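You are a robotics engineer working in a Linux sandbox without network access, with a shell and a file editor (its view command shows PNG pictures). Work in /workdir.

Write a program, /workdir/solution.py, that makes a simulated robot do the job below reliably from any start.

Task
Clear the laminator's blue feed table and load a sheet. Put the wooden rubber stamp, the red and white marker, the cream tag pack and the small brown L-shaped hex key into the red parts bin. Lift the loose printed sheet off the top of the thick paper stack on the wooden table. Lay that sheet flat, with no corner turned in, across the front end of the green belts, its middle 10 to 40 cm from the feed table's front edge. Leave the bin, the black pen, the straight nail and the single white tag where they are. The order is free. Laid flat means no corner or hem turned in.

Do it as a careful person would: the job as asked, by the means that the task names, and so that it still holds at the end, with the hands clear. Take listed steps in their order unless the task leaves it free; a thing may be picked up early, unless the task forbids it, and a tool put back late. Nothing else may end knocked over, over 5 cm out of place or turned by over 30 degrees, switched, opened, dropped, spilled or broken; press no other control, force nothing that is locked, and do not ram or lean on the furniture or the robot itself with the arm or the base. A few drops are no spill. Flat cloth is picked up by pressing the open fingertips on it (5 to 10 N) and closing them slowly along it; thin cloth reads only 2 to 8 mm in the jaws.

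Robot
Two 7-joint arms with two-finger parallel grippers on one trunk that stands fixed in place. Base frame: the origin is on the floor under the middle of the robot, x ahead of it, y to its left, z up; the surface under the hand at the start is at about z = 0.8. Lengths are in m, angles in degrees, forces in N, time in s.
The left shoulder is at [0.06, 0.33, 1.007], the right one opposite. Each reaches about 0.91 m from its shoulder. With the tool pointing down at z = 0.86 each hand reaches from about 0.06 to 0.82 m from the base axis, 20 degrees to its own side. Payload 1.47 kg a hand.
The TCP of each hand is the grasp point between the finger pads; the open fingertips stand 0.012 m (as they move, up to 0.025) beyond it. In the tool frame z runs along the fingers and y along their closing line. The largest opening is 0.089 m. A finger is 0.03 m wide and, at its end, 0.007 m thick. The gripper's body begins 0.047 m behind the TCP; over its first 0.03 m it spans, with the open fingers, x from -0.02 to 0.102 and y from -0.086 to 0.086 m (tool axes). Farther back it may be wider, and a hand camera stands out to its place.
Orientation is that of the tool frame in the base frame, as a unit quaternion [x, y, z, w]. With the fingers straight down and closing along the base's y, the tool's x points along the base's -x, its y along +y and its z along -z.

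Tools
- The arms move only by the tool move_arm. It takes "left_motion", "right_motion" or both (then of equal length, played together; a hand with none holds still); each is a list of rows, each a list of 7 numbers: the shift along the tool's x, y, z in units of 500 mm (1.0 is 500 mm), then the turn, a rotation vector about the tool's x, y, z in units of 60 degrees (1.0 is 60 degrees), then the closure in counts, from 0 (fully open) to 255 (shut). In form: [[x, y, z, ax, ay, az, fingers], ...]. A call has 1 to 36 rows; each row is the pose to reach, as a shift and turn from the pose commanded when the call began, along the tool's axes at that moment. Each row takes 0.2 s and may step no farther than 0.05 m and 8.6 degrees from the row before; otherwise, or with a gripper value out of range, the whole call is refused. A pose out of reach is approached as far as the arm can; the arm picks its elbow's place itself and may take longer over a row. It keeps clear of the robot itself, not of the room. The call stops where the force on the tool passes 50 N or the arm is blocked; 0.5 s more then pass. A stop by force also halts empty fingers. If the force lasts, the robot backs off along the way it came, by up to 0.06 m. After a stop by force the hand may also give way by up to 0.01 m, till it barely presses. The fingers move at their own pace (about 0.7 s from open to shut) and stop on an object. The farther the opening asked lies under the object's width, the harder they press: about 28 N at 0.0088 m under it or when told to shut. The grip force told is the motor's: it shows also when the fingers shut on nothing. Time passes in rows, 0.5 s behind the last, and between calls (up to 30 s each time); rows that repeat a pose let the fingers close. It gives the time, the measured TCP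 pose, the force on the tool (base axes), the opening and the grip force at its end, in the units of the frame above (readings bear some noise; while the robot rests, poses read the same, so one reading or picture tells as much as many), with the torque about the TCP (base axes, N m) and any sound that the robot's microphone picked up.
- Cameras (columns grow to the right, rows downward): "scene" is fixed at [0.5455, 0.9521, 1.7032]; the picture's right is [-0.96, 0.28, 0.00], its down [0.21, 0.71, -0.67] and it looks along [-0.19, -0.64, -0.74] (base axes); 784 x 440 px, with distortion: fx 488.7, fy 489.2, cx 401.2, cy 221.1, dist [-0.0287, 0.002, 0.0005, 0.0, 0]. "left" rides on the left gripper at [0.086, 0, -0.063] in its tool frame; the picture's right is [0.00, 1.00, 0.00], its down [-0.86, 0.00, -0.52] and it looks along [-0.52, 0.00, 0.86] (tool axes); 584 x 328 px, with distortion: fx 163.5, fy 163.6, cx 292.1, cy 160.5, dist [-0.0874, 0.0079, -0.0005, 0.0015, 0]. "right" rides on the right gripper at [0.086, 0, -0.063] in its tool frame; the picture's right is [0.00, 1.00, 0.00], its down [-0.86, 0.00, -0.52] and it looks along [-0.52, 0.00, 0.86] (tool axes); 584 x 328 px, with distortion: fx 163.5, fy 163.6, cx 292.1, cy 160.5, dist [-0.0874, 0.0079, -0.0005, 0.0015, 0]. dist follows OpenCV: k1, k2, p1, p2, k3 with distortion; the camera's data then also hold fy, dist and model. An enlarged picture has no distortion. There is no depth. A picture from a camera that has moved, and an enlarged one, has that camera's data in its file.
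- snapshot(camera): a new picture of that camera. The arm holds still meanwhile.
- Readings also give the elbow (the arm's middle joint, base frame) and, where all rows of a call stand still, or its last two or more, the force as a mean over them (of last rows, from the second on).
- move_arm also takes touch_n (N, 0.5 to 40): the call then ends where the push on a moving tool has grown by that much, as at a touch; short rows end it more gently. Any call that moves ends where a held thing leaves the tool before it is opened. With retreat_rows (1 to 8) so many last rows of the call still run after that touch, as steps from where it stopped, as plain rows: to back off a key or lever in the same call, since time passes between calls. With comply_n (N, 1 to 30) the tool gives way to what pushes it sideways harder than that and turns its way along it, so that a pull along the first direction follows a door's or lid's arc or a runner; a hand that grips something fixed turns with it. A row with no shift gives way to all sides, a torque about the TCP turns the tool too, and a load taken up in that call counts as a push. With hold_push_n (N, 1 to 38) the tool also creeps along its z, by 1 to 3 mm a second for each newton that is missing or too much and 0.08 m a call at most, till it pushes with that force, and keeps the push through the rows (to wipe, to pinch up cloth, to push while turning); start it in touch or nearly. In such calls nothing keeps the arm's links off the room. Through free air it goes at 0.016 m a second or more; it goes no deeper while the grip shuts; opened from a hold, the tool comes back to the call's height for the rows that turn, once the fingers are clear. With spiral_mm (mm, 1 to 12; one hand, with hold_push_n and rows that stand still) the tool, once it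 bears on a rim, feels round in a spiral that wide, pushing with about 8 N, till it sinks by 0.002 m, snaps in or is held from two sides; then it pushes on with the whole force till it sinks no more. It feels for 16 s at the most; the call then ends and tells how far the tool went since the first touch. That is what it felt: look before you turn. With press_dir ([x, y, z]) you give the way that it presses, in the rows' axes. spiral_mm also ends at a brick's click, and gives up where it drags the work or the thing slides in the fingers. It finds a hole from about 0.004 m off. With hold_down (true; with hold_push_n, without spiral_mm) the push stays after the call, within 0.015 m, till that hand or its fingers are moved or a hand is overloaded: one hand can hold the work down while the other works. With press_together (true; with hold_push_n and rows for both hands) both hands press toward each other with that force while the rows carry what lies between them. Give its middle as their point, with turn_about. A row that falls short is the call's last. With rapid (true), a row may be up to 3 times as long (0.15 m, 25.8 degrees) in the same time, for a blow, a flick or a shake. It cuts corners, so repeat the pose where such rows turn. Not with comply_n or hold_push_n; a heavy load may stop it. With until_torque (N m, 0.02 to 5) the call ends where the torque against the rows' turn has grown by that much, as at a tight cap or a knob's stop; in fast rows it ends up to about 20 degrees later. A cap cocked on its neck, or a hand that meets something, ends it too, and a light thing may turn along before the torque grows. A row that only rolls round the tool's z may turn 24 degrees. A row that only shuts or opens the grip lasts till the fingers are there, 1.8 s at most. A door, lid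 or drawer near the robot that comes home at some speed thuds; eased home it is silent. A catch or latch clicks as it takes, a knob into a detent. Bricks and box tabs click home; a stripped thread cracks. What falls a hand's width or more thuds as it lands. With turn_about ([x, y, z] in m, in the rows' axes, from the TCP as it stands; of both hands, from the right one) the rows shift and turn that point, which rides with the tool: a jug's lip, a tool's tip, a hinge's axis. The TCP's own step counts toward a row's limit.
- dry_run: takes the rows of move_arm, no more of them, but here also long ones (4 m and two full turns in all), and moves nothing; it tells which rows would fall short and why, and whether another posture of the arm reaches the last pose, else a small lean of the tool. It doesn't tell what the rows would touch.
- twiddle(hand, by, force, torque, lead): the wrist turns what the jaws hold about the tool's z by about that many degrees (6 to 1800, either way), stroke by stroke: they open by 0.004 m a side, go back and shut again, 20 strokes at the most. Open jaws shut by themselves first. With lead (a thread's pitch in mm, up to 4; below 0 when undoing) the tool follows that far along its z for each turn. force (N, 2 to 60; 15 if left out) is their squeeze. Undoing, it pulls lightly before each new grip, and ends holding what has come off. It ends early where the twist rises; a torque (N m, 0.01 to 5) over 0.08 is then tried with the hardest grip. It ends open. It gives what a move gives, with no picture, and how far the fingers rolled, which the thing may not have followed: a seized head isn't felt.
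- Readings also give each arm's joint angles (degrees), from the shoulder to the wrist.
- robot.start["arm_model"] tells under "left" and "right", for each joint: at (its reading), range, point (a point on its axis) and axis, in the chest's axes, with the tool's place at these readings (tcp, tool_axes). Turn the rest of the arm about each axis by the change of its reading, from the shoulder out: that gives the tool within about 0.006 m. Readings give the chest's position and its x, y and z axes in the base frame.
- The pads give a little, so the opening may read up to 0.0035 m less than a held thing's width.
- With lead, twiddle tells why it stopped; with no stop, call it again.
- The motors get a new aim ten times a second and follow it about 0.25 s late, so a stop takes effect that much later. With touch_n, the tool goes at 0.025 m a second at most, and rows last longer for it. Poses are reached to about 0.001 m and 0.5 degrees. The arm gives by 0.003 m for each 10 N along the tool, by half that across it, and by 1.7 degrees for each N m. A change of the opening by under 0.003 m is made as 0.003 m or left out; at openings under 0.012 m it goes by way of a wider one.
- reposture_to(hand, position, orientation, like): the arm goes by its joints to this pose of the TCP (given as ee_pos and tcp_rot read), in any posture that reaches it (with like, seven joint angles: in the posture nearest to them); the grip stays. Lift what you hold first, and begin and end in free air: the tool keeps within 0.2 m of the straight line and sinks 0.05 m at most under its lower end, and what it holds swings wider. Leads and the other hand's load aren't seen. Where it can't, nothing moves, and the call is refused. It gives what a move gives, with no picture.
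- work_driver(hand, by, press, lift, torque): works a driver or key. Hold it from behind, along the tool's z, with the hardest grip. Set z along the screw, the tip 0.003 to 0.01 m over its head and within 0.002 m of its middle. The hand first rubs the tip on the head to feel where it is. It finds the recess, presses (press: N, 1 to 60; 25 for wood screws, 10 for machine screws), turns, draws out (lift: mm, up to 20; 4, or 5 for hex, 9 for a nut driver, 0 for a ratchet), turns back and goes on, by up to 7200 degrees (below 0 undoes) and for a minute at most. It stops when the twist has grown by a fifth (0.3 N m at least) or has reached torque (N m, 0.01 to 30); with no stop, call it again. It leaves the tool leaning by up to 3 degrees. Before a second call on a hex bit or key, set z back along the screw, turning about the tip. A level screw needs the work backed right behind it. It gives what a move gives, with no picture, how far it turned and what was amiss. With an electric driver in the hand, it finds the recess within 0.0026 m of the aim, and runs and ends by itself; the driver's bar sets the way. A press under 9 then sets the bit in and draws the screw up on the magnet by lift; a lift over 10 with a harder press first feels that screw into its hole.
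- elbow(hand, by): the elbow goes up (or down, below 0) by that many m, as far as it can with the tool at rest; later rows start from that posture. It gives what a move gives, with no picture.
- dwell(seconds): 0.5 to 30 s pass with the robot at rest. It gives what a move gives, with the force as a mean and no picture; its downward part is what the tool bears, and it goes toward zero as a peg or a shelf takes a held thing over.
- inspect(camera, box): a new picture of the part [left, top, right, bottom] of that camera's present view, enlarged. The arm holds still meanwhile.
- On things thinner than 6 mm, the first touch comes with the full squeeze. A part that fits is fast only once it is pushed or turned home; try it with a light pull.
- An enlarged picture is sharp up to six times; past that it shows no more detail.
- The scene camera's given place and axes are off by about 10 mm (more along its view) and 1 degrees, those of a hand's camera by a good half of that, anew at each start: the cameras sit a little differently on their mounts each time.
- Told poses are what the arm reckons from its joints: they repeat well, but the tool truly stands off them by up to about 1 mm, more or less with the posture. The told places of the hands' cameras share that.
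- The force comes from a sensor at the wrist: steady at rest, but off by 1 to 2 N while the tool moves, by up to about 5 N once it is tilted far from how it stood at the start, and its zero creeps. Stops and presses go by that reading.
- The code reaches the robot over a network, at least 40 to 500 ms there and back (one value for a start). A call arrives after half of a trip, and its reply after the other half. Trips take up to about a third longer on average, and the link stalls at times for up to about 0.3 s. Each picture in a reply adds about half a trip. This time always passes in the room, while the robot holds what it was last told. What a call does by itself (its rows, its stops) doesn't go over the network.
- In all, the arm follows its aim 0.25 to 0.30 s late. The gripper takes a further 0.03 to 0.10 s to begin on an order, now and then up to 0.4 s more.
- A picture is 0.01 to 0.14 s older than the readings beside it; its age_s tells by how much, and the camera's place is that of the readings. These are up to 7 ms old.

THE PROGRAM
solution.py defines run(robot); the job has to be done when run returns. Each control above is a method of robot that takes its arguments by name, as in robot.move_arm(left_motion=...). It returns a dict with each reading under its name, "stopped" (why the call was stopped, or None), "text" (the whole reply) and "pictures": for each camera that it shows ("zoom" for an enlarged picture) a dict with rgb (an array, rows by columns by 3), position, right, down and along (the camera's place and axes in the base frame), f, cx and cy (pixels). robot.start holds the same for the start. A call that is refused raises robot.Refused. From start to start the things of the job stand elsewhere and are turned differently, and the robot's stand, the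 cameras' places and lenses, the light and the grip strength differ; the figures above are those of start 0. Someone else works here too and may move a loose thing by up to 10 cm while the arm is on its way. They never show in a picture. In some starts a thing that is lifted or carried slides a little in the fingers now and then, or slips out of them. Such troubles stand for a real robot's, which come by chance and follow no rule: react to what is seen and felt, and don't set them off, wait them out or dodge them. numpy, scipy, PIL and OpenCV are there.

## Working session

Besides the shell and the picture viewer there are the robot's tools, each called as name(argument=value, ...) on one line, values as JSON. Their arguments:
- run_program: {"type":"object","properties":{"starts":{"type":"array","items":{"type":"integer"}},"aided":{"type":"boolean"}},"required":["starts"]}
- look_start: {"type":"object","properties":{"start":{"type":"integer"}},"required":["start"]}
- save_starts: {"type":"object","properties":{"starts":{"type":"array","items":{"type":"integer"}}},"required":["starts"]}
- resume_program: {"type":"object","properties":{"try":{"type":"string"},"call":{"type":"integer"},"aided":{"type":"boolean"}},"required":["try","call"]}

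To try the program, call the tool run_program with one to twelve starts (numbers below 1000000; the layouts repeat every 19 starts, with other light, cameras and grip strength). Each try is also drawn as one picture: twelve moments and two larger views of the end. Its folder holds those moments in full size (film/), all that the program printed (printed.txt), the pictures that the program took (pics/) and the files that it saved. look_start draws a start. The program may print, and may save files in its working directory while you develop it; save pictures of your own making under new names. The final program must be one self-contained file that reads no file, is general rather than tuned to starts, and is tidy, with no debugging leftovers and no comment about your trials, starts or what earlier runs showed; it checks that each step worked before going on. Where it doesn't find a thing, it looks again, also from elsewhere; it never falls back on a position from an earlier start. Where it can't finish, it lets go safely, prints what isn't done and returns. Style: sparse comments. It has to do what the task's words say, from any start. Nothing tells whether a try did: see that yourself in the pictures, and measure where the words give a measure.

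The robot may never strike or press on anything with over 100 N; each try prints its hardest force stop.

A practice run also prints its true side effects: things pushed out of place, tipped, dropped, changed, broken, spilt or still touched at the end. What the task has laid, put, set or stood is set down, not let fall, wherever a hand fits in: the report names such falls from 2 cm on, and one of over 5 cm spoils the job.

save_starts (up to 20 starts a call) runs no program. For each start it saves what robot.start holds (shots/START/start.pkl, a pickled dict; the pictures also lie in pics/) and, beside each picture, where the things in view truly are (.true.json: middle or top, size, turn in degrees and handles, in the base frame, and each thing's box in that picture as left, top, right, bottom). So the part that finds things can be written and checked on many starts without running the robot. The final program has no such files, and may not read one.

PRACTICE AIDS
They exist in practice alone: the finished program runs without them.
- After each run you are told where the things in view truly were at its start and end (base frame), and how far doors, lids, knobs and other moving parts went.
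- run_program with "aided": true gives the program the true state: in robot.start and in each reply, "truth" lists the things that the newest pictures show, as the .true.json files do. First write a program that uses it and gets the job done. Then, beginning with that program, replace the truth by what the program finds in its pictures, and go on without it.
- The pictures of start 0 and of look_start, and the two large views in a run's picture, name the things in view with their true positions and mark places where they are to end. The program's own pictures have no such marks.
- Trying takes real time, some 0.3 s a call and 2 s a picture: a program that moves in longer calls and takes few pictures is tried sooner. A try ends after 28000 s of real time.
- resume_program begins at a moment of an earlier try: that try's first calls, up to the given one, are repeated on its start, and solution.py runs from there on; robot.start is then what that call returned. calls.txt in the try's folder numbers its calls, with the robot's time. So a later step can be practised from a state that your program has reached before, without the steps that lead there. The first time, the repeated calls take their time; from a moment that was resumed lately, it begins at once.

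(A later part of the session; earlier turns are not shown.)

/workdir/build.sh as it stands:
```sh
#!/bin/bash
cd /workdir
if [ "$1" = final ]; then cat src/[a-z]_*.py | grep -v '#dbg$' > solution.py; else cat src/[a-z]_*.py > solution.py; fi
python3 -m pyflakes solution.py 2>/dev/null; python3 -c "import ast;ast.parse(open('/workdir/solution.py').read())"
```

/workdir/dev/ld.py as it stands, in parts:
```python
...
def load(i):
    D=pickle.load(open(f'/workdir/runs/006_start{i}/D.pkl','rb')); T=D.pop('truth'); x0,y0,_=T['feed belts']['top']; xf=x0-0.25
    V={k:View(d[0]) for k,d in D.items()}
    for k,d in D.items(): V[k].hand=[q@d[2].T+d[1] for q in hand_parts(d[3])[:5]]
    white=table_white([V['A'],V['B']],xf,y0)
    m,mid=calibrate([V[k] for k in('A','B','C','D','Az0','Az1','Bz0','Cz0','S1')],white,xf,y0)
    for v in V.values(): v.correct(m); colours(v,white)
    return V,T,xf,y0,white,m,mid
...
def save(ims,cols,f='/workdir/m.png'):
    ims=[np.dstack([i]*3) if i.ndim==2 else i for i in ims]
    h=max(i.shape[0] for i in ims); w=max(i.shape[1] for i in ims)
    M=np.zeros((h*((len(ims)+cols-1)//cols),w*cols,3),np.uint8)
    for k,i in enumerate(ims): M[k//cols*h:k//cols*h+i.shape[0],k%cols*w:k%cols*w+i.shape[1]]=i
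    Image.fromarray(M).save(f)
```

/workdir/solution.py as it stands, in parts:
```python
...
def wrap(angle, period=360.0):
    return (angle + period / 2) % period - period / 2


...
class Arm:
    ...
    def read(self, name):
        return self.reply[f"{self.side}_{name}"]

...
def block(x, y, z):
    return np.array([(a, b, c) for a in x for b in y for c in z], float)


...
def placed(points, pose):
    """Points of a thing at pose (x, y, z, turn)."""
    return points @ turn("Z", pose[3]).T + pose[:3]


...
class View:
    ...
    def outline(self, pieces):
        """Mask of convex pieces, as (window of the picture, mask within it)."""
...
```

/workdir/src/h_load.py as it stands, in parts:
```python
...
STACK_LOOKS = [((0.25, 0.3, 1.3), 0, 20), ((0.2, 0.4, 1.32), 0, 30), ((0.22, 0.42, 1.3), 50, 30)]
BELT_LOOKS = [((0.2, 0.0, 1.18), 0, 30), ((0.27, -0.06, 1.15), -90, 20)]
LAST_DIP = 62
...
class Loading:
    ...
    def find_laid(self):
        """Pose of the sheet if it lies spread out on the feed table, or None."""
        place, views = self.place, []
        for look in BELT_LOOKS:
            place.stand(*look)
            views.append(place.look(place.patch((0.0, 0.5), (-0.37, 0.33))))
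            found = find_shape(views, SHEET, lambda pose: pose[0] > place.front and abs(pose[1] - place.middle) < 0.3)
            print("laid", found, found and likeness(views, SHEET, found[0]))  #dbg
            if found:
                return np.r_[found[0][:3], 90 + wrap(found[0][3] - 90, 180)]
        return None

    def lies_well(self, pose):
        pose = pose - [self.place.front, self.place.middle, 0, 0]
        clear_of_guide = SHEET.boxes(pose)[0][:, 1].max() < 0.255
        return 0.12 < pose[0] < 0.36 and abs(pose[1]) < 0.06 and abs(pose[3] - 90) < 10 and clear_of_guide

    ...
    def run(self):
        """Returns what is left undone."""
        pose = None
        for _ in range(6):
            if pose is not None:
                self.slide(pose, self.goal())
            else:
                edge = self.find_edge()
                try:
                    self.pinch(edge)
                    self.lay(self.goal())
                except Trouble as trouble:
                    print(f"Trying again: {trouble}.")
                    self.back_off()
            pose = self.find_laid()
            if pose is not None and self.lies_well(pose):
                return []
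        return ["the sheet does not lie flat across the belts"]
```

```bash
cd /workdir && cp -r src dev/src_035 && python3 - <<'EOF'
import re
p='src/h_load.py'; s=open(p).read()
print(repr(s[:90]))
if not s.startswith('\n\n'): s='\n\n'+s.lstrip('\n')
s=s.replace('BELT_LOOKS = [((0.2, 0.0, 1.18), 0, 30),','BELT_LOOKS = [((0.15, 0.0, 1.2), 0, 20),')
s=s.replace('''        """Pose of the sheet if it lies spread out on the feed table, or None."""''','''        """Pose of the sheet if it lies on the feed table, else None; and whether its corners lie flat."""''')
s=s.replace('''                return np.r_[found[0][:3], 90 + wrap(found[0][3] - 90, 180)]
        return None
''','''                return np.r_[found[0][:3], 90 + wrap(found[0][3] - 90, 180)], corners_out(views[-1], found[0])
        return None, False
''')
s=s.replace('''            pose = self.find_laid()
            if pose is not None and self.lies_well(pose):
                return []
''','''            pose, flat = self.find_laid()
            if pose is not None and self.lies_well(pose):
                return [] if flat else ["a corner of the sheet is turned in"]
''')
open(p,'w').write(s)
p='src/d_sheet.py'; s=open(p).read()
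s=s.rstrip('\n')+'''


def corners_out(view, pose):
    """Whether each corner of the lying sheet that shows is as light as the paper beside it."""
    def light(x, y, side):
        window, mask = view.outline([placed(block(x, y, (0.001,)) * side, pose)])
        return view.balanced[window][mask & ~view.hidden[window], 0]

    pairs = [(light((0.2, 0.22), (0.127, 0.147), side), light((0.12, 0.2), (0.05, 0.127), side))
             for side in block((-1, 1), (-1, 1), (1,))]
    return all(len(tip) < 60 or np.percentile(tip, 75) > 0.9 * np.median(paper) for tip, paper in pairs)
'''
open(p,'w').write(s)
EOF
./build.sh final; awk 'length>120{print FILENAME": "FNR": "length}' solution.py; grep -n -B3 -A1 "^# -----" solution.py | head -70; grep -n -E "dbg|print\(" solution.py
python3 - <<'EOF'
import ast,re
src=open('/workdir/solution.py').read(); t=ast.parse(src)
names=set()
for n in ast.walk(t):
    if isinstance(n,(ast.FunctionDef,ast.ClassDef)): names.add(n.name)
    if isinstance(n,(ast.Import,ast.ImportFrom)):
        for a in n.names: names.add(a.asname or a.name)
for n in t.body:
    if isinstance(n,ast.Assign):
        for x in ast.walk(n.targets[0]):
            if isinstance(x,ast.Name): names.add(x.id)
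print('used once:',[n for n in names if len(re.findall(r'\b'+n+r'\b',src))<2])
EOF
```

```text
'# ---------------------------------------------------------------- loading the sheet\n\nSTAC'
41-    return np.linspace(a, b, int(np.linalg.norm(np.subtract(a, b)) / spacing) + 2)
42-
43-
44:# ---------------------------------------------------------------- arms
45-
--
145-        return True
146-
147-
148:# ---------------------------------------------------------------- shapes
149-
--
198-    return fingers + [mirrored(part, 1) for part in (mirrored(body, 0), np.vstack([mirrored(wrist, 0), back, camera]))]
199-
200-
201:# ---------------------------------------------------------------- pictures
202-
--
334-    return [np.argwhere(labels == i)[:, ::-1] for i in order[:6]]
335-
336-
337:# ---------------------------------------------------------------- feed table and camera mount
338-
--
422-    return a[:6], np.median(middles[np.arange(len(lines)), abs(middles - middle).argmin(1)])
423-
424-
425:# ---------------------------------------------------------------- things
426-
--
620-    return KEYS[side], np.array([xs[0] + 0.001 * a[0], ys[0] + 0.001 * a[1], height, a[2]])
621-
622-
623:# ---------------------------------------------------------------- the sheet
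624-
--
672-    pairs = [(light((0.2, 0.22), (0.127, 0.147), side), light((0.12, 0.2), (0.05, 0.127), side))
673-             for side in block((-1, 1), (-1, 1), (1,))]
674-    return all(len(tip) < 60 or np.percentile(tip, 75) > 0.9 * np.median(paper) for tip, paper in pairs)
675:# ---------------------------------------------------------------- planning
676-
--
880-    return bulk, np.array([front, middle, TABLE, 0.0])
881-
882-
883:# ---------------------------------------------------------------- the workplace
884-
--
976-        return [placed(block((-0.05, 0.05), (-0.08, 0.09), (0.0, 0.02)), self.bin)]
977-
978-
979:# ---------------------------------------------------------------- clearing the table
980-
--
1246-            self.check_bin(name)
1247-
1248-
1249:# ---------------------------------------------------------------- loading the sheet
1250-
1243:                print(f"Trying again: {trouble}.")
1372:                    print(f"Trying again: {trouble}.")
1388:        print(f"Stopped: {trouble}.")
1391:    print("Not done: " + "; ".join(undone) + "." if undone else "Done.")
used once: []
```

```bash
cd /workdir && printf '\n\n' >> src/d_sheet.py && ./build.sh final && sed -n 670,680p solution.py && md5sum solution.py && cp solution.py dev/solution_036.py
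```

```text
        return view.balanced[window][mask & ~view.hidden[window], 0]

    pairs = [(light((0.2, 0.22), (0.127, 0.147), side), light((0.12, 0.2), (0.05, 0.127), side))
             for side in block((-1, 1), (-1, 1), (1,))]
    return all(len(tip) < 60 or np.percentile(tip, 75) > 0.9 * np.median(paper) for tip, paper in pairs)


# ---------------------------------------------------------------- planning

AJAR = 0.008
BIN_FLOOR, BIN_RIM = TABLE + 0.004, TABLE + 0.126
e7f6d2a3f0b10b0cfb7022d6f61bbf9b  solution.py
```

run_program(starts=[223,224,225,226,227,228,229,230,231,232,233,234])

```text
start 223: the program ran to its end; ended at 377 s after 205 calls; force stops 0; side effects: none; picture: runs/036_start223/film.png
truly, at the start (base frame, m): rubber stamp middle [0.492, 0.156, 0.84], turned 6.0 degrees; parts bin middle [0.73, 0.16, 0.864], turned 0.0 degrees; hex key middle [0.444, 0.373, 0.803], turned -96.0 degrees; outsize tag pack middle [0.394, 0.22, 0.819], turned 22.0 degrees; marker pen middle [0.548, 0.03, 0.809], turned 1.0 degrees; printed sheet middle [0.395, 0.761, 1.048], its own corners [[0.2, 0.955, 1.048], [0.291, 0.507, 1.048], [0.59, 0.568, 1.048], [0.499, 1.016, 1.048]], 100% lying open; feed belts top [0.44, 0.165, 0.802], turned -90.0 degrees; front belt roller middle [0.254, 0.166, 0.774], turned to 0.0 degrees (shut 0.0, open 360.0)
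truly, at the end (base frame, m): rubber stamp middle [0.752, 0.204, 0.844], turned -60.0 degrees; parts bin middle [0.73, 0.16, 0.864], turned 0.0 degrees; outsize tag pack middle [0.725, 0.121, 0.835], turned 0.0 degrees; marker pen middle [0.738, 0.16, 0.817], turned -62.0 degrees; printed sheet middle [0.435, 0.163, 0.802], its own corners [[0.283, 0.391, 0.802], [0.283, -0.066, 0.802], [0.588, -0.065, 0.802], [0.588, 0.392, 0.802]], 100% lying open; feed belts top [0.44, 0.165, 0.802], turned -90.0 degrees; front belt roller middle [0.254, 0.166, 0.774], turned to 0.0 degrees (shut 0.0, open 360.0)
truly, parts that move: front belt roller turns from 0 (shut) to 360 (open) degrees: 0 at the start, 0 to 0 on the way, 0 at the end; side guide slides from 0 (shut) to 30 (open) mm: 0 at the start, 0 to 0 on the way, 0 at the end; guide clamp screw turns from 0 (shut) to 180 (open) degrees: 0 at the start, 0 to 0 on the way, 0 at the end; knee stop slides from 0 (shut) to 8 (open) mm: 0 at the start, 0 to 0 on the way, 0 at the end; conveyor belts slides from 0 (shut) to 500000 (open) mm: 0 at the start, 0 to 0 on the way, 0 at the end
Done.

start 224: the program ran to its end; ended at 327 s after 180 calls; force stops 0; side effects: none; picture: runs/036_start224/film.png
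truly, at the start (base frame, m): rubber stamp middle [0.53, 0.07, 0.84], turned -90.0 degrees; parts bin middle [0.73, 0.11, 0.864], turned 0.0 degrees; hex key middle [0.432, 0.107, 0.803], turned -90.0 degrees; outsize tag pack middle [0.32, 0.17, 0.819], turned -90.0 degrees; marker pen middle [0.44, -0.02, 0.809], turned 0.0 degrees; printed sheet middle [0.395, 0.711, 1.048], its own corners [[0.2, 0.905, 1.048], [0.291, 0.457, 1.048], [0.59, 0.518, 1.048], [0.499, 0.966, 1.048]], 100% lying open; feed belts top [0.44, 0.115, 0.802], turned -90.0 degrees
truly, at the end (base frame, m): rubber stamp middle [0.713, 0.044, 0.844], turned 5.0 degrees; parts bin middle [0.73, 0.11, 0.864], turned 0.0 degrees; outsize tag pack middle [0.719, 0.102, 0.837], turned -180.0 degrees; marker pen middle [0.737, 0.117, 0.817], turned -64.0 degrees; printed sheet middle [0.434, 0.113, 0.802], its own corners [[0.281, 0.341, 0.802], [0.282, -0.116, 0.802], [0.587, -0.115, 0.802], [0.586, 0.342, 0.802]], 100% lying open; feed belts top [0.44, 0.115, 0.802], turned -90.0 degrees; front belt roller middle [0.254, 0.116, 0.774], turned to 0.0 degrees (shut 0.0, open 360.0)
truly, parts that move: front belt roller turns from 0 (shut) to 360 (open) degrees: 0 at the start, 0 to 0 on the way, 0 at the end; side guide slides from 0 (shut) to 30 (open) mm: 0 at the start, 0 to 0 on the way, 0 at the end; guide clamp screw turns from 0 (shut) to 180 (open) degrees: 0 at the start, 0 to 0 on the way, 0 at the end; conveyor belts slides from 0 (shut) to 500000 (open) mm: 0 at the start, 0 to 0 on the way, 0 at the end
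Done.

start 225: the program ran to its end; ended at 381 s after 206 calls; force stops 0; side effects: none; picture: runs/036_start225/film.png
truly, at the start (base frame, m): rubber stamp middle [0.53, 0.12, 0.84], turned -90.0 degrees; parts bin middle [0.73, 0.16, 0.864], turned 0.0 degrees; hex key middle [0.432, 0.158, 0.803], turned -90.0 degrees; outsize tag pack middle [0.32, 0.22, 0.819], turned -90.0 degrees; marker pen middle [0.44, 0.03, 0.809], turned 0.0 degrees; printed sheet middle [0.395, 0.761, 1.048], its own corners [[0.2, 0.955, 1.048], [0.291, 0.507, 1.048], [0.59, 0.568, 1.048], [0.499, 1.016, 1.048]], 100% lying open; feed belts top [0.44, 0.165, 0.802], turned -90.0 degrees; front belt roller middle [0.254, 0.166, 0.774], turned to 0.0 degrees (shut 0.0, open 360.0); printed sheet bundle middle [0.394, 0.791, 1.032], turned -79.0 degrees
truly, at the end (base frame, m): rubber stamp middle [0.701, 0.166, 0.853], turned 3.0 degrees; parts bin middle [0.73, 0.16, 0.864], turned 0.0 degrees; outsize tag pack middle [0.716, 0.125, 0.834], turned 180.0 degrees; marker pen middle [0.738, 0.169, 0.817], turned -61.0 degrees; printed sheet middle [0.433, 0.164, 0.802], its own corners [[0.278, 0.391, 0.802], [0.283, -0.066, 0.802], [0.588, -0.063, 0.802], [0.583, 0.394, 0.802]], 100% lying open; feed belts top [0.44, 0.165, 0.802], turned -90.0 degrees; front belt roller middle [0.254, 0.166, 0.774], turned to 0.0 degrees (shut 0.0, open 360.0)
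truly, parts that move: front belt roller turns from 0 (shut) to 360 (open) degrees: 0 at the start, 0 to 0 on the way, 0 at the end; side guide slides from 0 (shut) to 30 (open) mm: 0 at the start, 0 to 0 on the way, 0 at the end; guide clamp screw turns from 0 (shut) to 180 (open) degrees: 0 at the start, 0 to 0 on the way, 0 at the end; knee stop slides from 0 (shut) to 8 (open) mm: 0 at the start, 0 to 0 on the way, 0 at the end; conveyor belts slides from 0 (shut) to 500000 (open) mm: 0 at the start, 0 to 0 on the way, 0 at the end
Trying again: the tag pack slipped out.
Done.

start 226: the program ran to its end; ended at 426 s after 212 calls; force stops 0; side effects: none; picture: runs/036_start226/film.png
truly, at the start (base frame, m): rubber stamp middle [0.425, 0.182, 0.84], turned -6.0 degrees; parts bin middle [0.73, 0.11, 0.864], turned 0.0 degrees; hex key middle [0.432, 0.016, 0.803], turned 179.0 degrees; outsize tag pack middle [0.47, 0.276, 0.819], turned 170.0 degrees; marker pen middle [0.354, -0.059, 0.809], turned 4.0 degrees; printed sheet middle [0.395, 0.711, 1.048], its own corners [[0.2, 0.905, 1.048], [0.291, 0.457, 1.048], [0.59, 0.518, 1.048], [0.499, 0.966, 1.048]], 100% lying open; feed belts top [0.44, 0.115, 0.802], turned -90.0 degrees
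truly, at the end (base frame, m): rubber stamp middle [0.73, 0.141, 0.835], turned -77.0 degrees; parts bin middle [0.73, 0.11, 0.864], turned 0.0 degrees; outsize tag pack middle [0.727, 0.081, 0.835], turned 178.0 degrees; marker pen middle [0.739, 0.122, 0.817], turned 120.0 degrees; printed sheet middle [0.438, 0.114, 0.802], its own corners [[0.289, 0.345, 0.802], [0.283, -0.112, 0.802], [0.588, -0.116, 0.802], [0.594, 0.341, 0.802]], 100% lying open; feed belts top [0.44, 0.115, 0.802], turned -90.0 degrees; front belt roller middle [0.254, 0.116, 0.774], turned to 0.0 degrees (shut 0.0, open 360.0)
truly, parts that move: front belt roller turns from 0 (shut) to 360 (open) degrees: 0 at the start, 0 to 0 on the way, 0 at the end; side guide slides from 0 (shut) to 30 (open) mm: 0 at the start, 0 to 0 on the way, 0 at the end; guide clamp screw turns from 0 (shut) to 180 (open) degrees: 0 at the start, 0 to 0 on the way, 0 at the end; conveyor belts slides from 0 (shut) to 500000 (open) mm: 0 at the start, 0 to 0 on the way, 0 at the end
Trying again: the stamp slipped out.
Done.

start 227: the program ran to its end; ended at 392 s after 192 calls; force stops 0; side effects: none; picture: runs/036_start227/film.png
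truly, at the start (base frame, m): rubber stamp middle [0.53, 0.07, 0.84], turned -90.0 degrees; parts bin middle [0.73, 0.11, 0.864], turned 0.0 degrees; hex key middle [0.432, 0.108, 0.803], turned -90.0 degrees; outsize tag pack middle [0.32, 0.17, 0.819], turned -90.0 degrees; marker pen middle [0.44, -0.02, 0.809], turned 0.0 degrees; printed sheet middle [0.395, 0.711, 1.048], its own corners [[0.2, 0.905, 1.048], [0.291, 0.457, 1.048], [0.59, 0.518, 1.048], [0.499, 0.966, 1.048]], 100% lying open; feed belts top [0.44, 0.115, 0.802], turned -90.0 degrees; front belt roller middle [0.254, 0.116, 0.774], turned to 0.0 degrees (shut 0.0, open 360.0)
truly, at the end (base frame, m): rubber stamp middle [0.755, 0.151, 0.847], turned -48.0 degrees; parts bin middle [0.73, 0.11, 0.864], turned 0.0 degrees; outsize tag pack middle [0.705, 0.085, 0.825], turned 128.0 degrees; marker pen middle [0.738, 0.123, 0.815], turned 139.0 degrees; printed sheet middle [0.436, 0.114, 0.802], its own corners [[0.286, 0.344, 0.802], [0.281, -0.113, 0.802], [0.586, -0.117, 0.802], [0.591, 0.34, 0.802]], 100% lying open; feed belts top [0.44, 0.115, 0.802], turned -90.0 degrees; front belt roller middle [0.254, 0.116, 0.774], turned to 0.0 degrees (shut 0.0, open 360.0)
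truly, parts that move: front belt roller turns from 0 (shut) to 360 (open) degrees: 0 at the start, 0 to 0 on the way, 0 at the end; side guide slides from 0 (shut) to 30 (open) mm: 0 at the start, 0 to 0 on the way, 0 at the end; guide clamp screw turns from 0 (shut) to 180 (open) degrees: 0 at the start, 0 to 0 on the way, 0 at the end; knee stop slides from 0 (shut) to 8 (open) mm: 0 at the start, 0 to 0 on the way, 0 at the end; conveyor belts slides from 0 (shut) to 500000 (open) mm: 0 at the start, 0 to 0 on the way, 0 at the end
Done.

start 228: the program ran to its end; ended at 382 s after 188 calls; force stops 0; side effects: none; picture: runs/036_start228/film.png
truly, at the start (base frame, m): rubber stamp middle [0.51, -0.108, 0.84], turned -102.0 degrees; parts bin middle [0.73, 0.11, 0.864], turned 0.0 degrees; hex key middle [0.545, 0.225, 0.803], turned 74.0 degrees; outsize tag pack middle [0.335, -0.037, 0.819], turned -83.0 degrees; marker pen middle [0.44, -0.02, 0.809], turned 0.0 degrees; printed sheet middle [0.395, 0.711, 1.048], its own corners [[0.2, 0.905, 1.048], [0.291, 0.457, 1.048], [0.59, 0.518, 1.048], [0.499, 0.966, 1.048]], 100% lying open; feed belts top [0.44, 0.115, 0.802], turned -90.0 degrees; front belt roller middle [0.254, 0.116, 0.774], turned to 0.0 degrees (shut 0.0, open 360.0)
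truly, at the end (base frame, m): rubber stamp middle [0.728, 0.115, 0.846], turned -51.0 degrees; parts bin middle [0.73, 0.11, 0.864], turned 0.0 degrees; outsize tag pack middle [0.728, 0.078, 0.823], turned -45.0 degrees; marker pen middle [0.756, 0.142, 0.813], turned 125.0 degrees; printed sheet middle [0.436, 0.114, 0.802], its own corners [[0.284, 0.343, 0.802], [0.283, -0.114, 0.802], [0.588, -0.115, 0.802], [0.589, 0.342, 0.802]], 100% lying open; feed belts top [0.44, 0.115, 0.802], turned -90.0 degrees; front belt roller middle [0.254, 0.116, 0.774], turned to 0.0 degrees (shut 0.0, open 360.0)
truly, parts that move: front belt roller turns from 0 (shut) to 360 (open) degrees: 0 at the start, 0 to 0 on the way, 0 at the end; side guide slides from 0 (shut) to 30 (open) mm: 0 at the start, 0 to 0 on the way, 0 at the end; guide clamp screw turns from 0 (shut) to 180 (open) degrees: 0 at the start, 0 to 0 on the way, 0 at the end; conveyor belts slides from 0 (shut) to 500000 (open) mm: 0 at the start, 0 to 0 on the way, 0 at the end
Done.

start 229: the program ran to its end; ended at 409 s after 205 calls; force stops 0; side effects: none; picture: runs/036_start229/film.png
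truly, at the start (base frame, m): rubber stamp middle [0.5, 0.326, 0.84], turned -81.0 degrees; parts bin middle [0.73, 0.21, 0.864], turned 0.0 degrees; hex key middle [0.587, 0.32, 0.803], turned -29.0 degrees; outsize tag pack middle [0.322, 0.209, 0.819], turned -11.0 degrees; marker pen middle [0.468, 0.05, 0.809], turned 161.0 degrees; printed sheet middle [0.395, 0.811, 1.048], its own corners [[0.2, 1.005, 1.048], [0.291, 0.557, 1.048], [0.59, 0.618, 1.048], [0.499, 1.066, 1.048]], 100% lying open; feed belts top [0.44, 0.215, 0.802], turned -90.0 degrees; front belt roller middle [0.254, 0.216, 0.774], turned to 0.0 degrees (shut 0.0, open 360.0)
truly, at the end (base frame, m): rubber stamp middle [0.73, 0.198, 0.844], turned -48.0 degrees; parts bin middle [0.73, 0.21, 0.864], turned 0.0 degrees; outsize tag pack middle [0.718, 0.167, 0.823], turned -50.0 degrees; marker pen middle [0.754, 0.241, 0.815], turned 127.0 degrees; printed sheet middle [0.431, 0.215, 0.802], its own corners [[0.273, 0.44, 0.802], [0.284, -0.017, 0.802], [0.589, -0.01, 0.802], [0.578, 0.447, 0.802]], 100% lying open; feed belts top [0.44, 0.215, 0.802], turned -90.0 degrees; front belt roller middle [0.254, 0.216, 0.774], turned to 0.0 degrees (shut 0.0, open 360.0)
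truly, parts that move: front belt roller turns from 0 (shut) to 360 (open) degrees: 0 at the start, 0 to 0 on the way, 0 at the end; side guide slides from 0 (shut) to 30 (open) mm: 0 at the start, 0 to 0 on the way, 0 at the end; guide clamp screw turns from 0 (shut) to 180 (open) degrees: 0 at the start, 0 to 0 on the way, 0 at the end; conveyor belts slides from 0 (shut) to 500000 (open) mm: 0 at the start, 0 to 0 on the way, 0 at the end
Trying again: the fingers met something beside the marker.
Done.

start 230: the program ran to its end; ended at 374 s after 184 calls; force stops 0; side effects: none; picture: runs/036_start230/film.png
truly, at the start (base frame, m): rubber stamp middle [0.509, 0.171, 0.84], turned -124.0 degrees; parts bin middle [0.73, 0.11, 0.864], turned 0.0 degrees; hex key middle [0.501, 0.019, 0.803], turned 103.0 degrees; outsize tag pack middle [0.326, 0.111, 0.819], turned 101.0 degrees; marker pen middle [0.403, -0.043, 0.809], turned -14.0 degrees; printed sheet middle [0.395, 0.711, 1.048], its own corners [[0.2, 0.905, 1.048], [0.291, 0.457, 1.048], [0.59, 0.518, 1.048], [0.499, 0.966, 1.048]], 100% lying open; feed belts top [0.44, 0.115, 0.802], turned -90.0 degrees; front belt roller middle [0.254, 0.116, 0.774], turned to 0.0 degrees (shut 0.0, open 360.0)
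truly, at the end (base frame, m): rubber stamp middle [0.712, 0.044, 0.844], turned 176.0 degrees; parts bin middle [0.73, 0.11, 0.864], turned 0.0 degrees; outsize tag pack middle [0.724, 0.098, 0.836], turned -177.0 degrees; marker pen middle [0.745, 0.12, 0.817], turned -65.0 degrees; printed sheet middle [0.433, 0.115, 0.802], its own corners [[0.274, 0.339, 0.802], [0.287, -0.118, 0.802], [0.592, -0.109, 0.802], [0.579, 0.348, 0.802]], 100% lying open; feed belts top [0.44, 0.115, 0.802], turned -90.0 degrees; front belt roller middle [0.254, 0.116, 0.774], turned to 0.0 degrees (shut 0.0, open 360.0)
truly, parts that move: front belt roller turns from 0 (shut) to 360 (open) degrees: 0 at the start, 0 to 0 on the way, 0 at the end; side guide slides from 0 (shut) to 30 (open) mm: 0 at the start, 0 to 0 on the way, 0 at the end; guide clamp screw turns from 0 (shut) to 180 (open) degrees: 0 at the start, 0 to 0 on the way, 0 at the end; knee stop slides from 0 (shut) to 8 (open) mm: 0 at the start, 0 to 0 on the way, 0 at the end; conveyor belts slides from 0 (shut) to 500000 (open) mm: 0 at the start, 0 to 0 on the way, 0 at the end
Done.

start 231: the program ran to its end; ended at 315 s after 181 calls; force stops 0; side effects: none; picture: runs/036_start231/film.png
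truly, at the start (base frame, m): rubber stamp middle [0.53, 0.07, 0.84], turned -90.0 degrees; parts bin middle [0.73, 0.11, 0.864], turned 0.0 degrees; hex key middle [0.432, 0.108, 0.803], turned -90.0 degrees; outsize tag pack middle [0.32, 0.17, 0.819], turned -90.0 degrees; marker pen middle [0.44, -0.02, 0.809], turned 0.0 degrees; printed sheet middle [0.395, 0.711, 1.048], its own corners [[0.2, 0.905, 1.048], [0.291, 0.457, 1.048], [0.59, 0.518, 1.048], [0.499, 0.966, 1.048]], 100% lying open; feed belts top [0.44, 0.115, 0.802], turned -90.0 degrees; front belt roller middle [0.254, 0.116, 0.774], turned to 0.0 degrees (shut 0.0, open 360.0)
truly, at the end (base frame, m): rubber stamp middle [0.715, 0.062, 0.844], turned -62.0 degrees; parts bin middle [0.73, 0.11, 0.864], turned 0.0 degrees; outsize tag pack middle [0.744, 0.146, 0.826], turned 127.0 degrees; marker pen middle [0.726, 0.105, 0.814], turned -52.0 degrees; printed sheet middle [0.437, 0.113, 0.802], its own corners [[0.286, 0.342, 0.802], [0.282, -0.115, 0.802], [0.587, -0.117, 0.802], [0.591, 0.34, 0.802]], 100% lying open; feed belts top [0.44, 0.115, 0.802], turned -90.0 degrees; front belt roller middle [0.254, 0.116, 0.774], turned to 0.0 degrees (shut 0.0, open 360.0)
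truly, parts that move: front belt roller turns from 0 (shut) to 360 (open) degrees: 0 at the start, 0 to 0 on the way, 0 at the end; side guide slides from 0 (shut) to 30 (open) mm: 0 at the start, 0 to 0 on the way, 0 at the end; guide clamp screw turns from 0 (shut) to 180 (open) degrees: 0 at the start, 0 to 0 on the way, 0 at the end; conveyor belts slides from 0 (shut) to 500000 (open) mm: 0 at the start, 0 to 0.1 on the way, 0.1 at the end
Done.

start 232: the program ran to its end; ended at 334 s after 182 calls; force stops 0; side effects: none; picture: runs/036_start232/film.png
truly, at the start (base frame, m): rubber stamp middle [0.563, 0.269, 0.84], turned -76.0 degrees; parts bin middle [0.73, 0.16, 0.864], turned 0.0 degrees; hex key middle [0.417, 0.071, 0.803], turned -66.0 degrees; outsize tag pack middle [0.524, 0.213, 0.819], turned -26.0 degrees; marker pen middle [0.396, -0.002, 0.809], turned -171.0 degrees; printed sheet middle [0.395, 0.761, 1.048], its own corners [[0.2, 0.955, 1.048], [0.291, 0.507, 1.048], [0.59, 0.568, 1.048], [0.499, 1.016, 1.048]], 100% lying open; feed belts top [0.44, 0.165, 0.802], turned -90.0 degrees; printed sheet bundle middle [0.394, 0.791, 1.032], turned -79.0 degrees; printed sheet bundle middle [0.395, 0.791, 1.009], turned -78.0 degrees
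truly, at the end (base frame, m): rubber stamp middle [0.714, 0.095, 0.844], turned -23.0 degrees; parts bin middle [0.73, 0.16, 0.864], turned 0.0 degrees; hex key middle [0.748, 0.178, 0.807], turned -30.0 degrees; outsize tag pack middle [0.723, 0.154, 0.836], turned -1.0 degrees; marker pen middle [0.734, 0.173, 0.815], turned 118.0 degrees; printed sheet middle [0.434, 0.164, 0.802], its own corners [[0.281, 0.392, 0.802], [0.282, -0.065, 0.802], [0.587, -0.064, 0.802], [0.586, 0.393, 0.802]], 100% lying open; feed belts top [0.44, 0.165, 0.802], turned -90.0 degrees; front belt roller middle [0.254, 0.166, 0.774], turned to 0.0 degrees (shut 0.0, open 360.0)
truly, parts that move: front belt roller turns from 0 (shut) to 360 (open) degrees: 0 at the start, 0 to 0 on the way, 0 at the end; side guide slides from 0 (shut) to 30 (open) mm: 0 at the start, 0 to 0 on the way, 0 at the end; guide clamp screw turns from 0 (shut) to 180 (open) degrees: 0 at the start, 0 to 0 on the way, 0 at the end; conveyor belts slides from 0 (shut) to 500000 (open) mm: 0 at the start, 0 to 0 on the way, 0 at the end
Done.

start 233: the program ran to its end; ended at 406 s after 211 calls; force stops 0; side effects: none; picture: runs/036_start233/film.png
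truly, at the start (base frame, m): rubber stamp middle [0.502, 0.271, 0.84], turned -150.0 degrees; parts bin middle [0.73, 0.16, 0.864], turned 0.0 degrees; hex key middle [0.423, 0.274, 0.803], turned -165.0 degrees; outsize tag pack middle [0.367, 0.372, 0.819], turned 165.0 degrees; marker pen middle [0.381, 0.019, 0.809], turned -6.0 degrees; printed sheet middle [0.395, 0.761, 1.048], its own corners [[0.2, 0.955, 1.048], [0.291, 0.507, 1.048], [0.59, 0.568, 1.048], [0.499, 1.016, 1.048]], 100% lying open; feed belts top [0.44, 0.165, 0.802], turned -90.0 degrees; printed sheet bundle middle [0.394, 0.791, 1.032], turned -79.0 degrees; printed sheet bundle middle [0.395, 0.791, 1.009], turned -78.0 degrees; front belt roller middle [0.254, 0.166, 0.774], turned to 0.0 degrees (shut 0.0, open 360.0); printed sheet bundle middle [0.396, 0.791, 0.987], turned -79.0 degrees; guide clamp screw middle [0.5, 0.538, 0.859], turned to 0.0 degrees (shut 0.0, open 180.0); printed sheet bundle middle [0.395, 0.791, 0.964], turned -79.0 degrees
truly, at the end (base frame, m): rubber stamp middle [0.719, 0.114, 0.844], turned -65.0 degrees; parts bin middle [0.73, 0.16, 0.864], turned 0.0 degrees; outsize tag pack middle [0.729, 0.179, 0.843], turned 1.0 degrees; marker pen middle [0.733, 0.17, 0.817], turned -62.0 degrees; printed sheet middle [0.435, 0.165, 0.802], its own corners [[0.283, 0.393, 0.802], [0.283, -0.064, 0.802], [0.588, -0.063, 0.802], [0.588, 0.394, 0.802]], 100% lying open; feed belts top [0.44, 0.165, 0.802], turned -90.0 degrees; front belt roller middle [0.254, 0.166, 0.774], turned to 0.0 degrees (shut 0.0, open 360.0)
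truly, parts that move: front belt roller turns from 0 (shut) to 360 (open) degrees: 0 at the start, 0 to 0 on the way, 0 at the end; guide clamp screw turns from 0 (shut) to 180 (open) degrees: 0 at the start, 0 to 0 on the way, 0 at the end; side guide slides from 0 (shut) to 30 (open) mm: 0 at the start, 0 to 0 on the way, 0 at the end; knee stop slides from 0 (shut) to 8 (open) mm: 0 at the start, 0 to 0 on the way, 0 at the end; conveyor belts slides from 0 (shut) to 500000 (open) mm: 0 at the start, 0 to 0 on the way, 0 at the end
Trying again: the tag pack slipped out.
Done.

start 234: the program ran to its end; ended at 469 s after 218 calls; force stops 0; side effects: none; picture: runs/036_start234/film.png
truly, at the start (base frame, m): rubber stamp middle [0.53, 0.12, 0.84], turned -90.0 degrees; parts bin middle [0.73, 0.16, 0.864], turned 0.0 degrees; hex key middle [0.432, 0.157, 0.803], turned -90.0 degrees; outsize tag pack middle [0.32, 0.22, 0.819], turned -90.0 degrees; marker pen middle [0.44, 0.03, 0.809], turned 0.0 degrees; printed sheet middle [0.395, 0.761, 1.048], its own corners [[0.2, 0.955, 1.048], [0.291, 0.507, 1.048], [0.59, 0.568, 1.048], [0.499, 1.016, 1.048]], 100% lying open; feed belts top [0.44, 0.165, 0.802], turned -90.0 degrees
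truly, at the end (base frame, m): rubber stamp middle [0.709, 0.145, 0.853], turned 3.0 degrees; parts bin middle [0.73, 0.16, 0.864], turned 0.0 degrees; hex key middle [0.753, 0.184, 0.814], turned -177.0 degrees; outsize tag pack middle [0.719, 0.105, 0.833], turned 176.0 degrees; marker pen middle [0.736, 0.166, 0.817], turned -60.0 degrees; printed sheet middle [0.425, 0.166, 0.802], its own corners [[0.265, 0.39, 0.802], [0.28, -0.067, 0.802], [0.585, -0.057, 0.802], [0.57, 0.4, 0.802]], 100% lying open; feed belts top [0.44, 0.165, 0.802], turned -90.0 degrees; front belt roller middle [0.254, 0.166, 0.774], turned to 0.0 degrees (shut 0.0, open 360.0)
truly, parts that move: front belt roller turns from 0 (shut) to 360 (open) degrees: 0 at the start, 0 to 0 on the way, 0 at the end; side guide slides from 0 (shut) to 30 (open) mm: 0 at the start, 0 to 0 on the way, 0 at the end; guide clamp screw turns from 0 (shut) to 180 (open) degrees: 0 at the start, 0 to 0 on the way, 0 at the end; conveyor belts slides from 0 (shut) to 500000 (open) mm: 0 at the start, 0 to 0 on the way, 0 at the end
Trying again: the tag pack is no longer where it lay.
Trying again: the tag pack is no longer where it lay.
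Done.
```

```bash
cd /workdir && cat > dev/t32.py <<'EOF'
import sys,glob,json,numpy as np
from PIL import Image,ImageDraw
idx=sys.argv[1]
tiles=[];last=[]
for d in sorted(glob.glob(f'/workdir/runs/{idx}_*')):
    z=sorted(glob.glob(d+'/pics/*_zoom.json'))
    bins=[]
    for j in z:
        c=json.load(open(j)); im=np.array(Image.open(j[:-4]+'png').convert('RGB')).astype(float)
        red=((im[...,0]>1.8*im[...,1])&(im[...,0]>40)).mean()
        if abs(c['position'][2]-1.161)<0.01 and red>0.25: bins.append(j[:-4]+'png')
    print(d.split('/')[-1],[b.split('/')[-1][:3] for b in bins])
    im=Image.open(bins[int(sys.argv[2]) if len(sys.argv)>2 else 0]).convert('RGB'); im.thumbnail((390,330))
    im=im.point(lambda v:int(255*(v/255)**0.7)); ImageDraw.Draw(im).text((4,4),d.split('_')[-1],fill='yellow'); tiles.append(im)
    im=Image.open(z[-1][:-4]+'png').convert('RGB'); im.thumbnail((520,300)); ImageDraw.Draw(im).text((4,4),d.split('_')[-1],fill='yellow'); last.append(im)
def mont(t,n,w,h,name):
    W=Image.new('RGB',(n*w,h*((len(t)+n-1)//n)))
    for i,m in enumerate(t): W.paste(m,((i%n)*w,(i//n)*h))
    W.save(name)
mont(tiles,4,390,330,'/workdir/m.png'); mont(last,3,520,300,'/workdir/m2.png')
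EOF
python3 dev/t32.py 036
```

```text
036_start223 ['100', '140', '174', '209']
036_start224 ['068', '109', '143', '179']
036_start225 ['071', '111', '139', '173', '210']
036_start226 ['066', '113', '149', '178', '217']
036_start227 ['069', '116', '151', '183', '194']
036_start228 ['071', '116', '154', '190']
036_start229 ['073', '096', '135', '171', '208']
036_start230 ['078', '118', '155', '188']
036_start231 ['072', '113', '148', '181']
036_start232 ['069', '110', '146', '181']
036_start233 ['072', '111', '143', '177', '215']
036_start234 ['076', '117', '151', '170', '207', '226']
```

View /workdir/m.png

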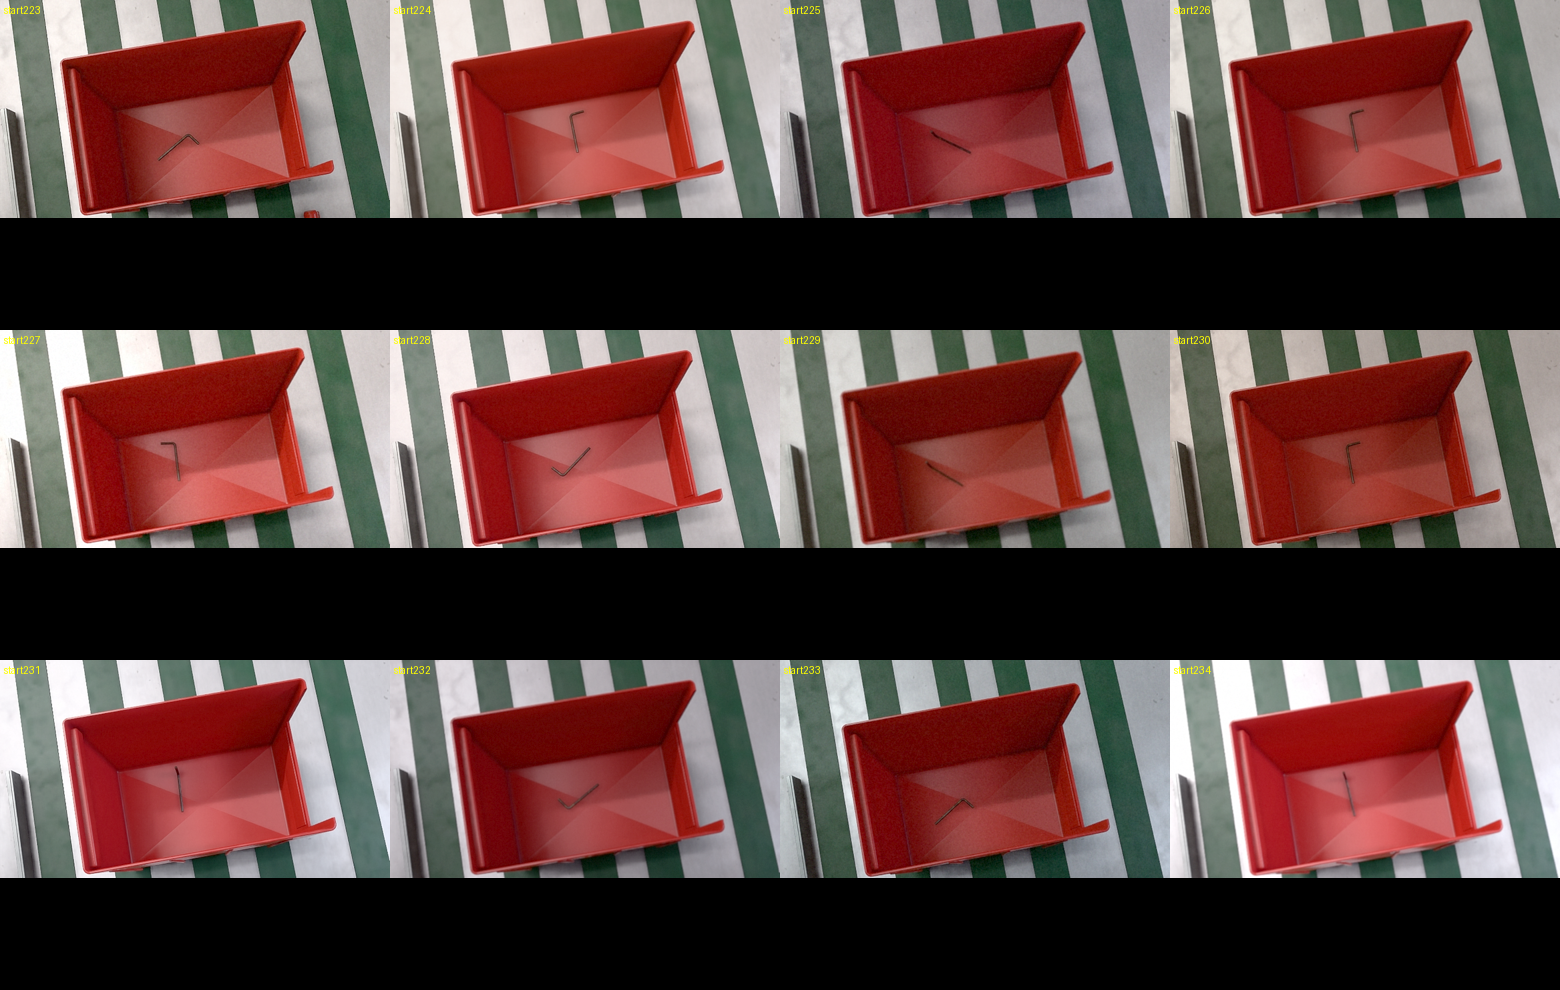

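View /workdir/m2.png

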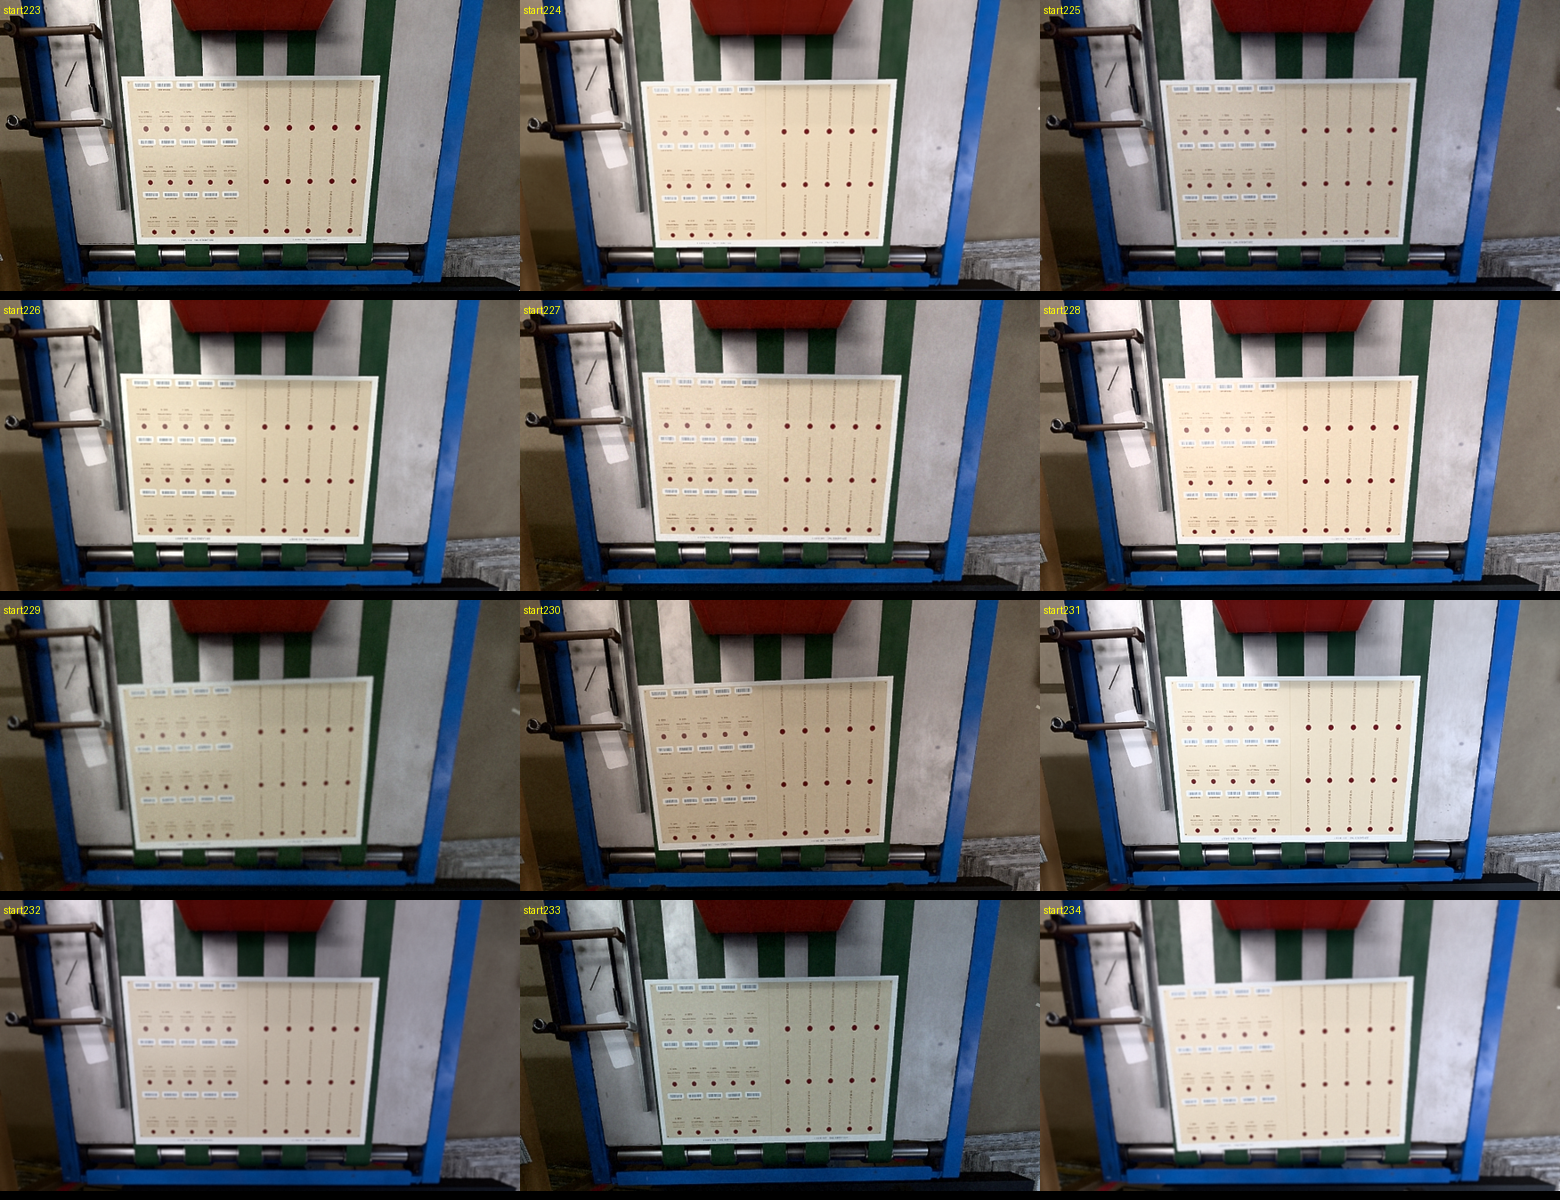

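```bash
cd /workdir && ls runs/036_start234/pics/*.png | xargs -n1 basename | tr '\n' ' '; python3 - <<'EOF'
import glob,json
from PIL import Image,ImageDraw
ps=[p for p in sorted(glob.glob('/workdir/runs/036_start234/pics/*.png')) if int(p.split('/')[-1][:3])>=151][:24]
W=Image.new('RGB',(6*300,4*250))
for i,p in enumerate(ps):
    im=Image.open(p).convert('RGB'); im.thumbnail((298,248)); ImageDraw.Draw(im).text((3,3),p.split('/')[-1],fill='magenta'); W.paste(im,((i%6)*300,(i//6)*250))
W.save('/workdir/m.png')
EOF
```

```text
000_left.png 000_right.png 000_scene.png 006_left.png 012_left.png 016_left.png 021_left.png 026_left.png 029_left.png 032_zoom.png 038_zoom.png 039_zoom.png 047_zoom.png 052_zoom.png 067_left.png 076_zoom.png 080_zoom.png 081_zoom.png 089_zoom.png 094_zoom.png 106_left.png 117_zoom.png 121_zoom.png 122_zoom.png 128_zoom.png 131_zoom.png 143_left.png 151_zoom.png 155_zoom.png 156_zoom.png 161_zoom.png 166_zoom.png 170_zoom.png 174_zoom.png 175_zoom.png 180_zoom.png 187_zoom.png 199_left.png 207_zoom.png 210_zoom.png 211_zoom.png 217_zoom.png 221_zoom.png 226_zoom.png 229_zoom.png 230_zoom.png 235_zoom.png 240_left.png 260_zoom.png 
```

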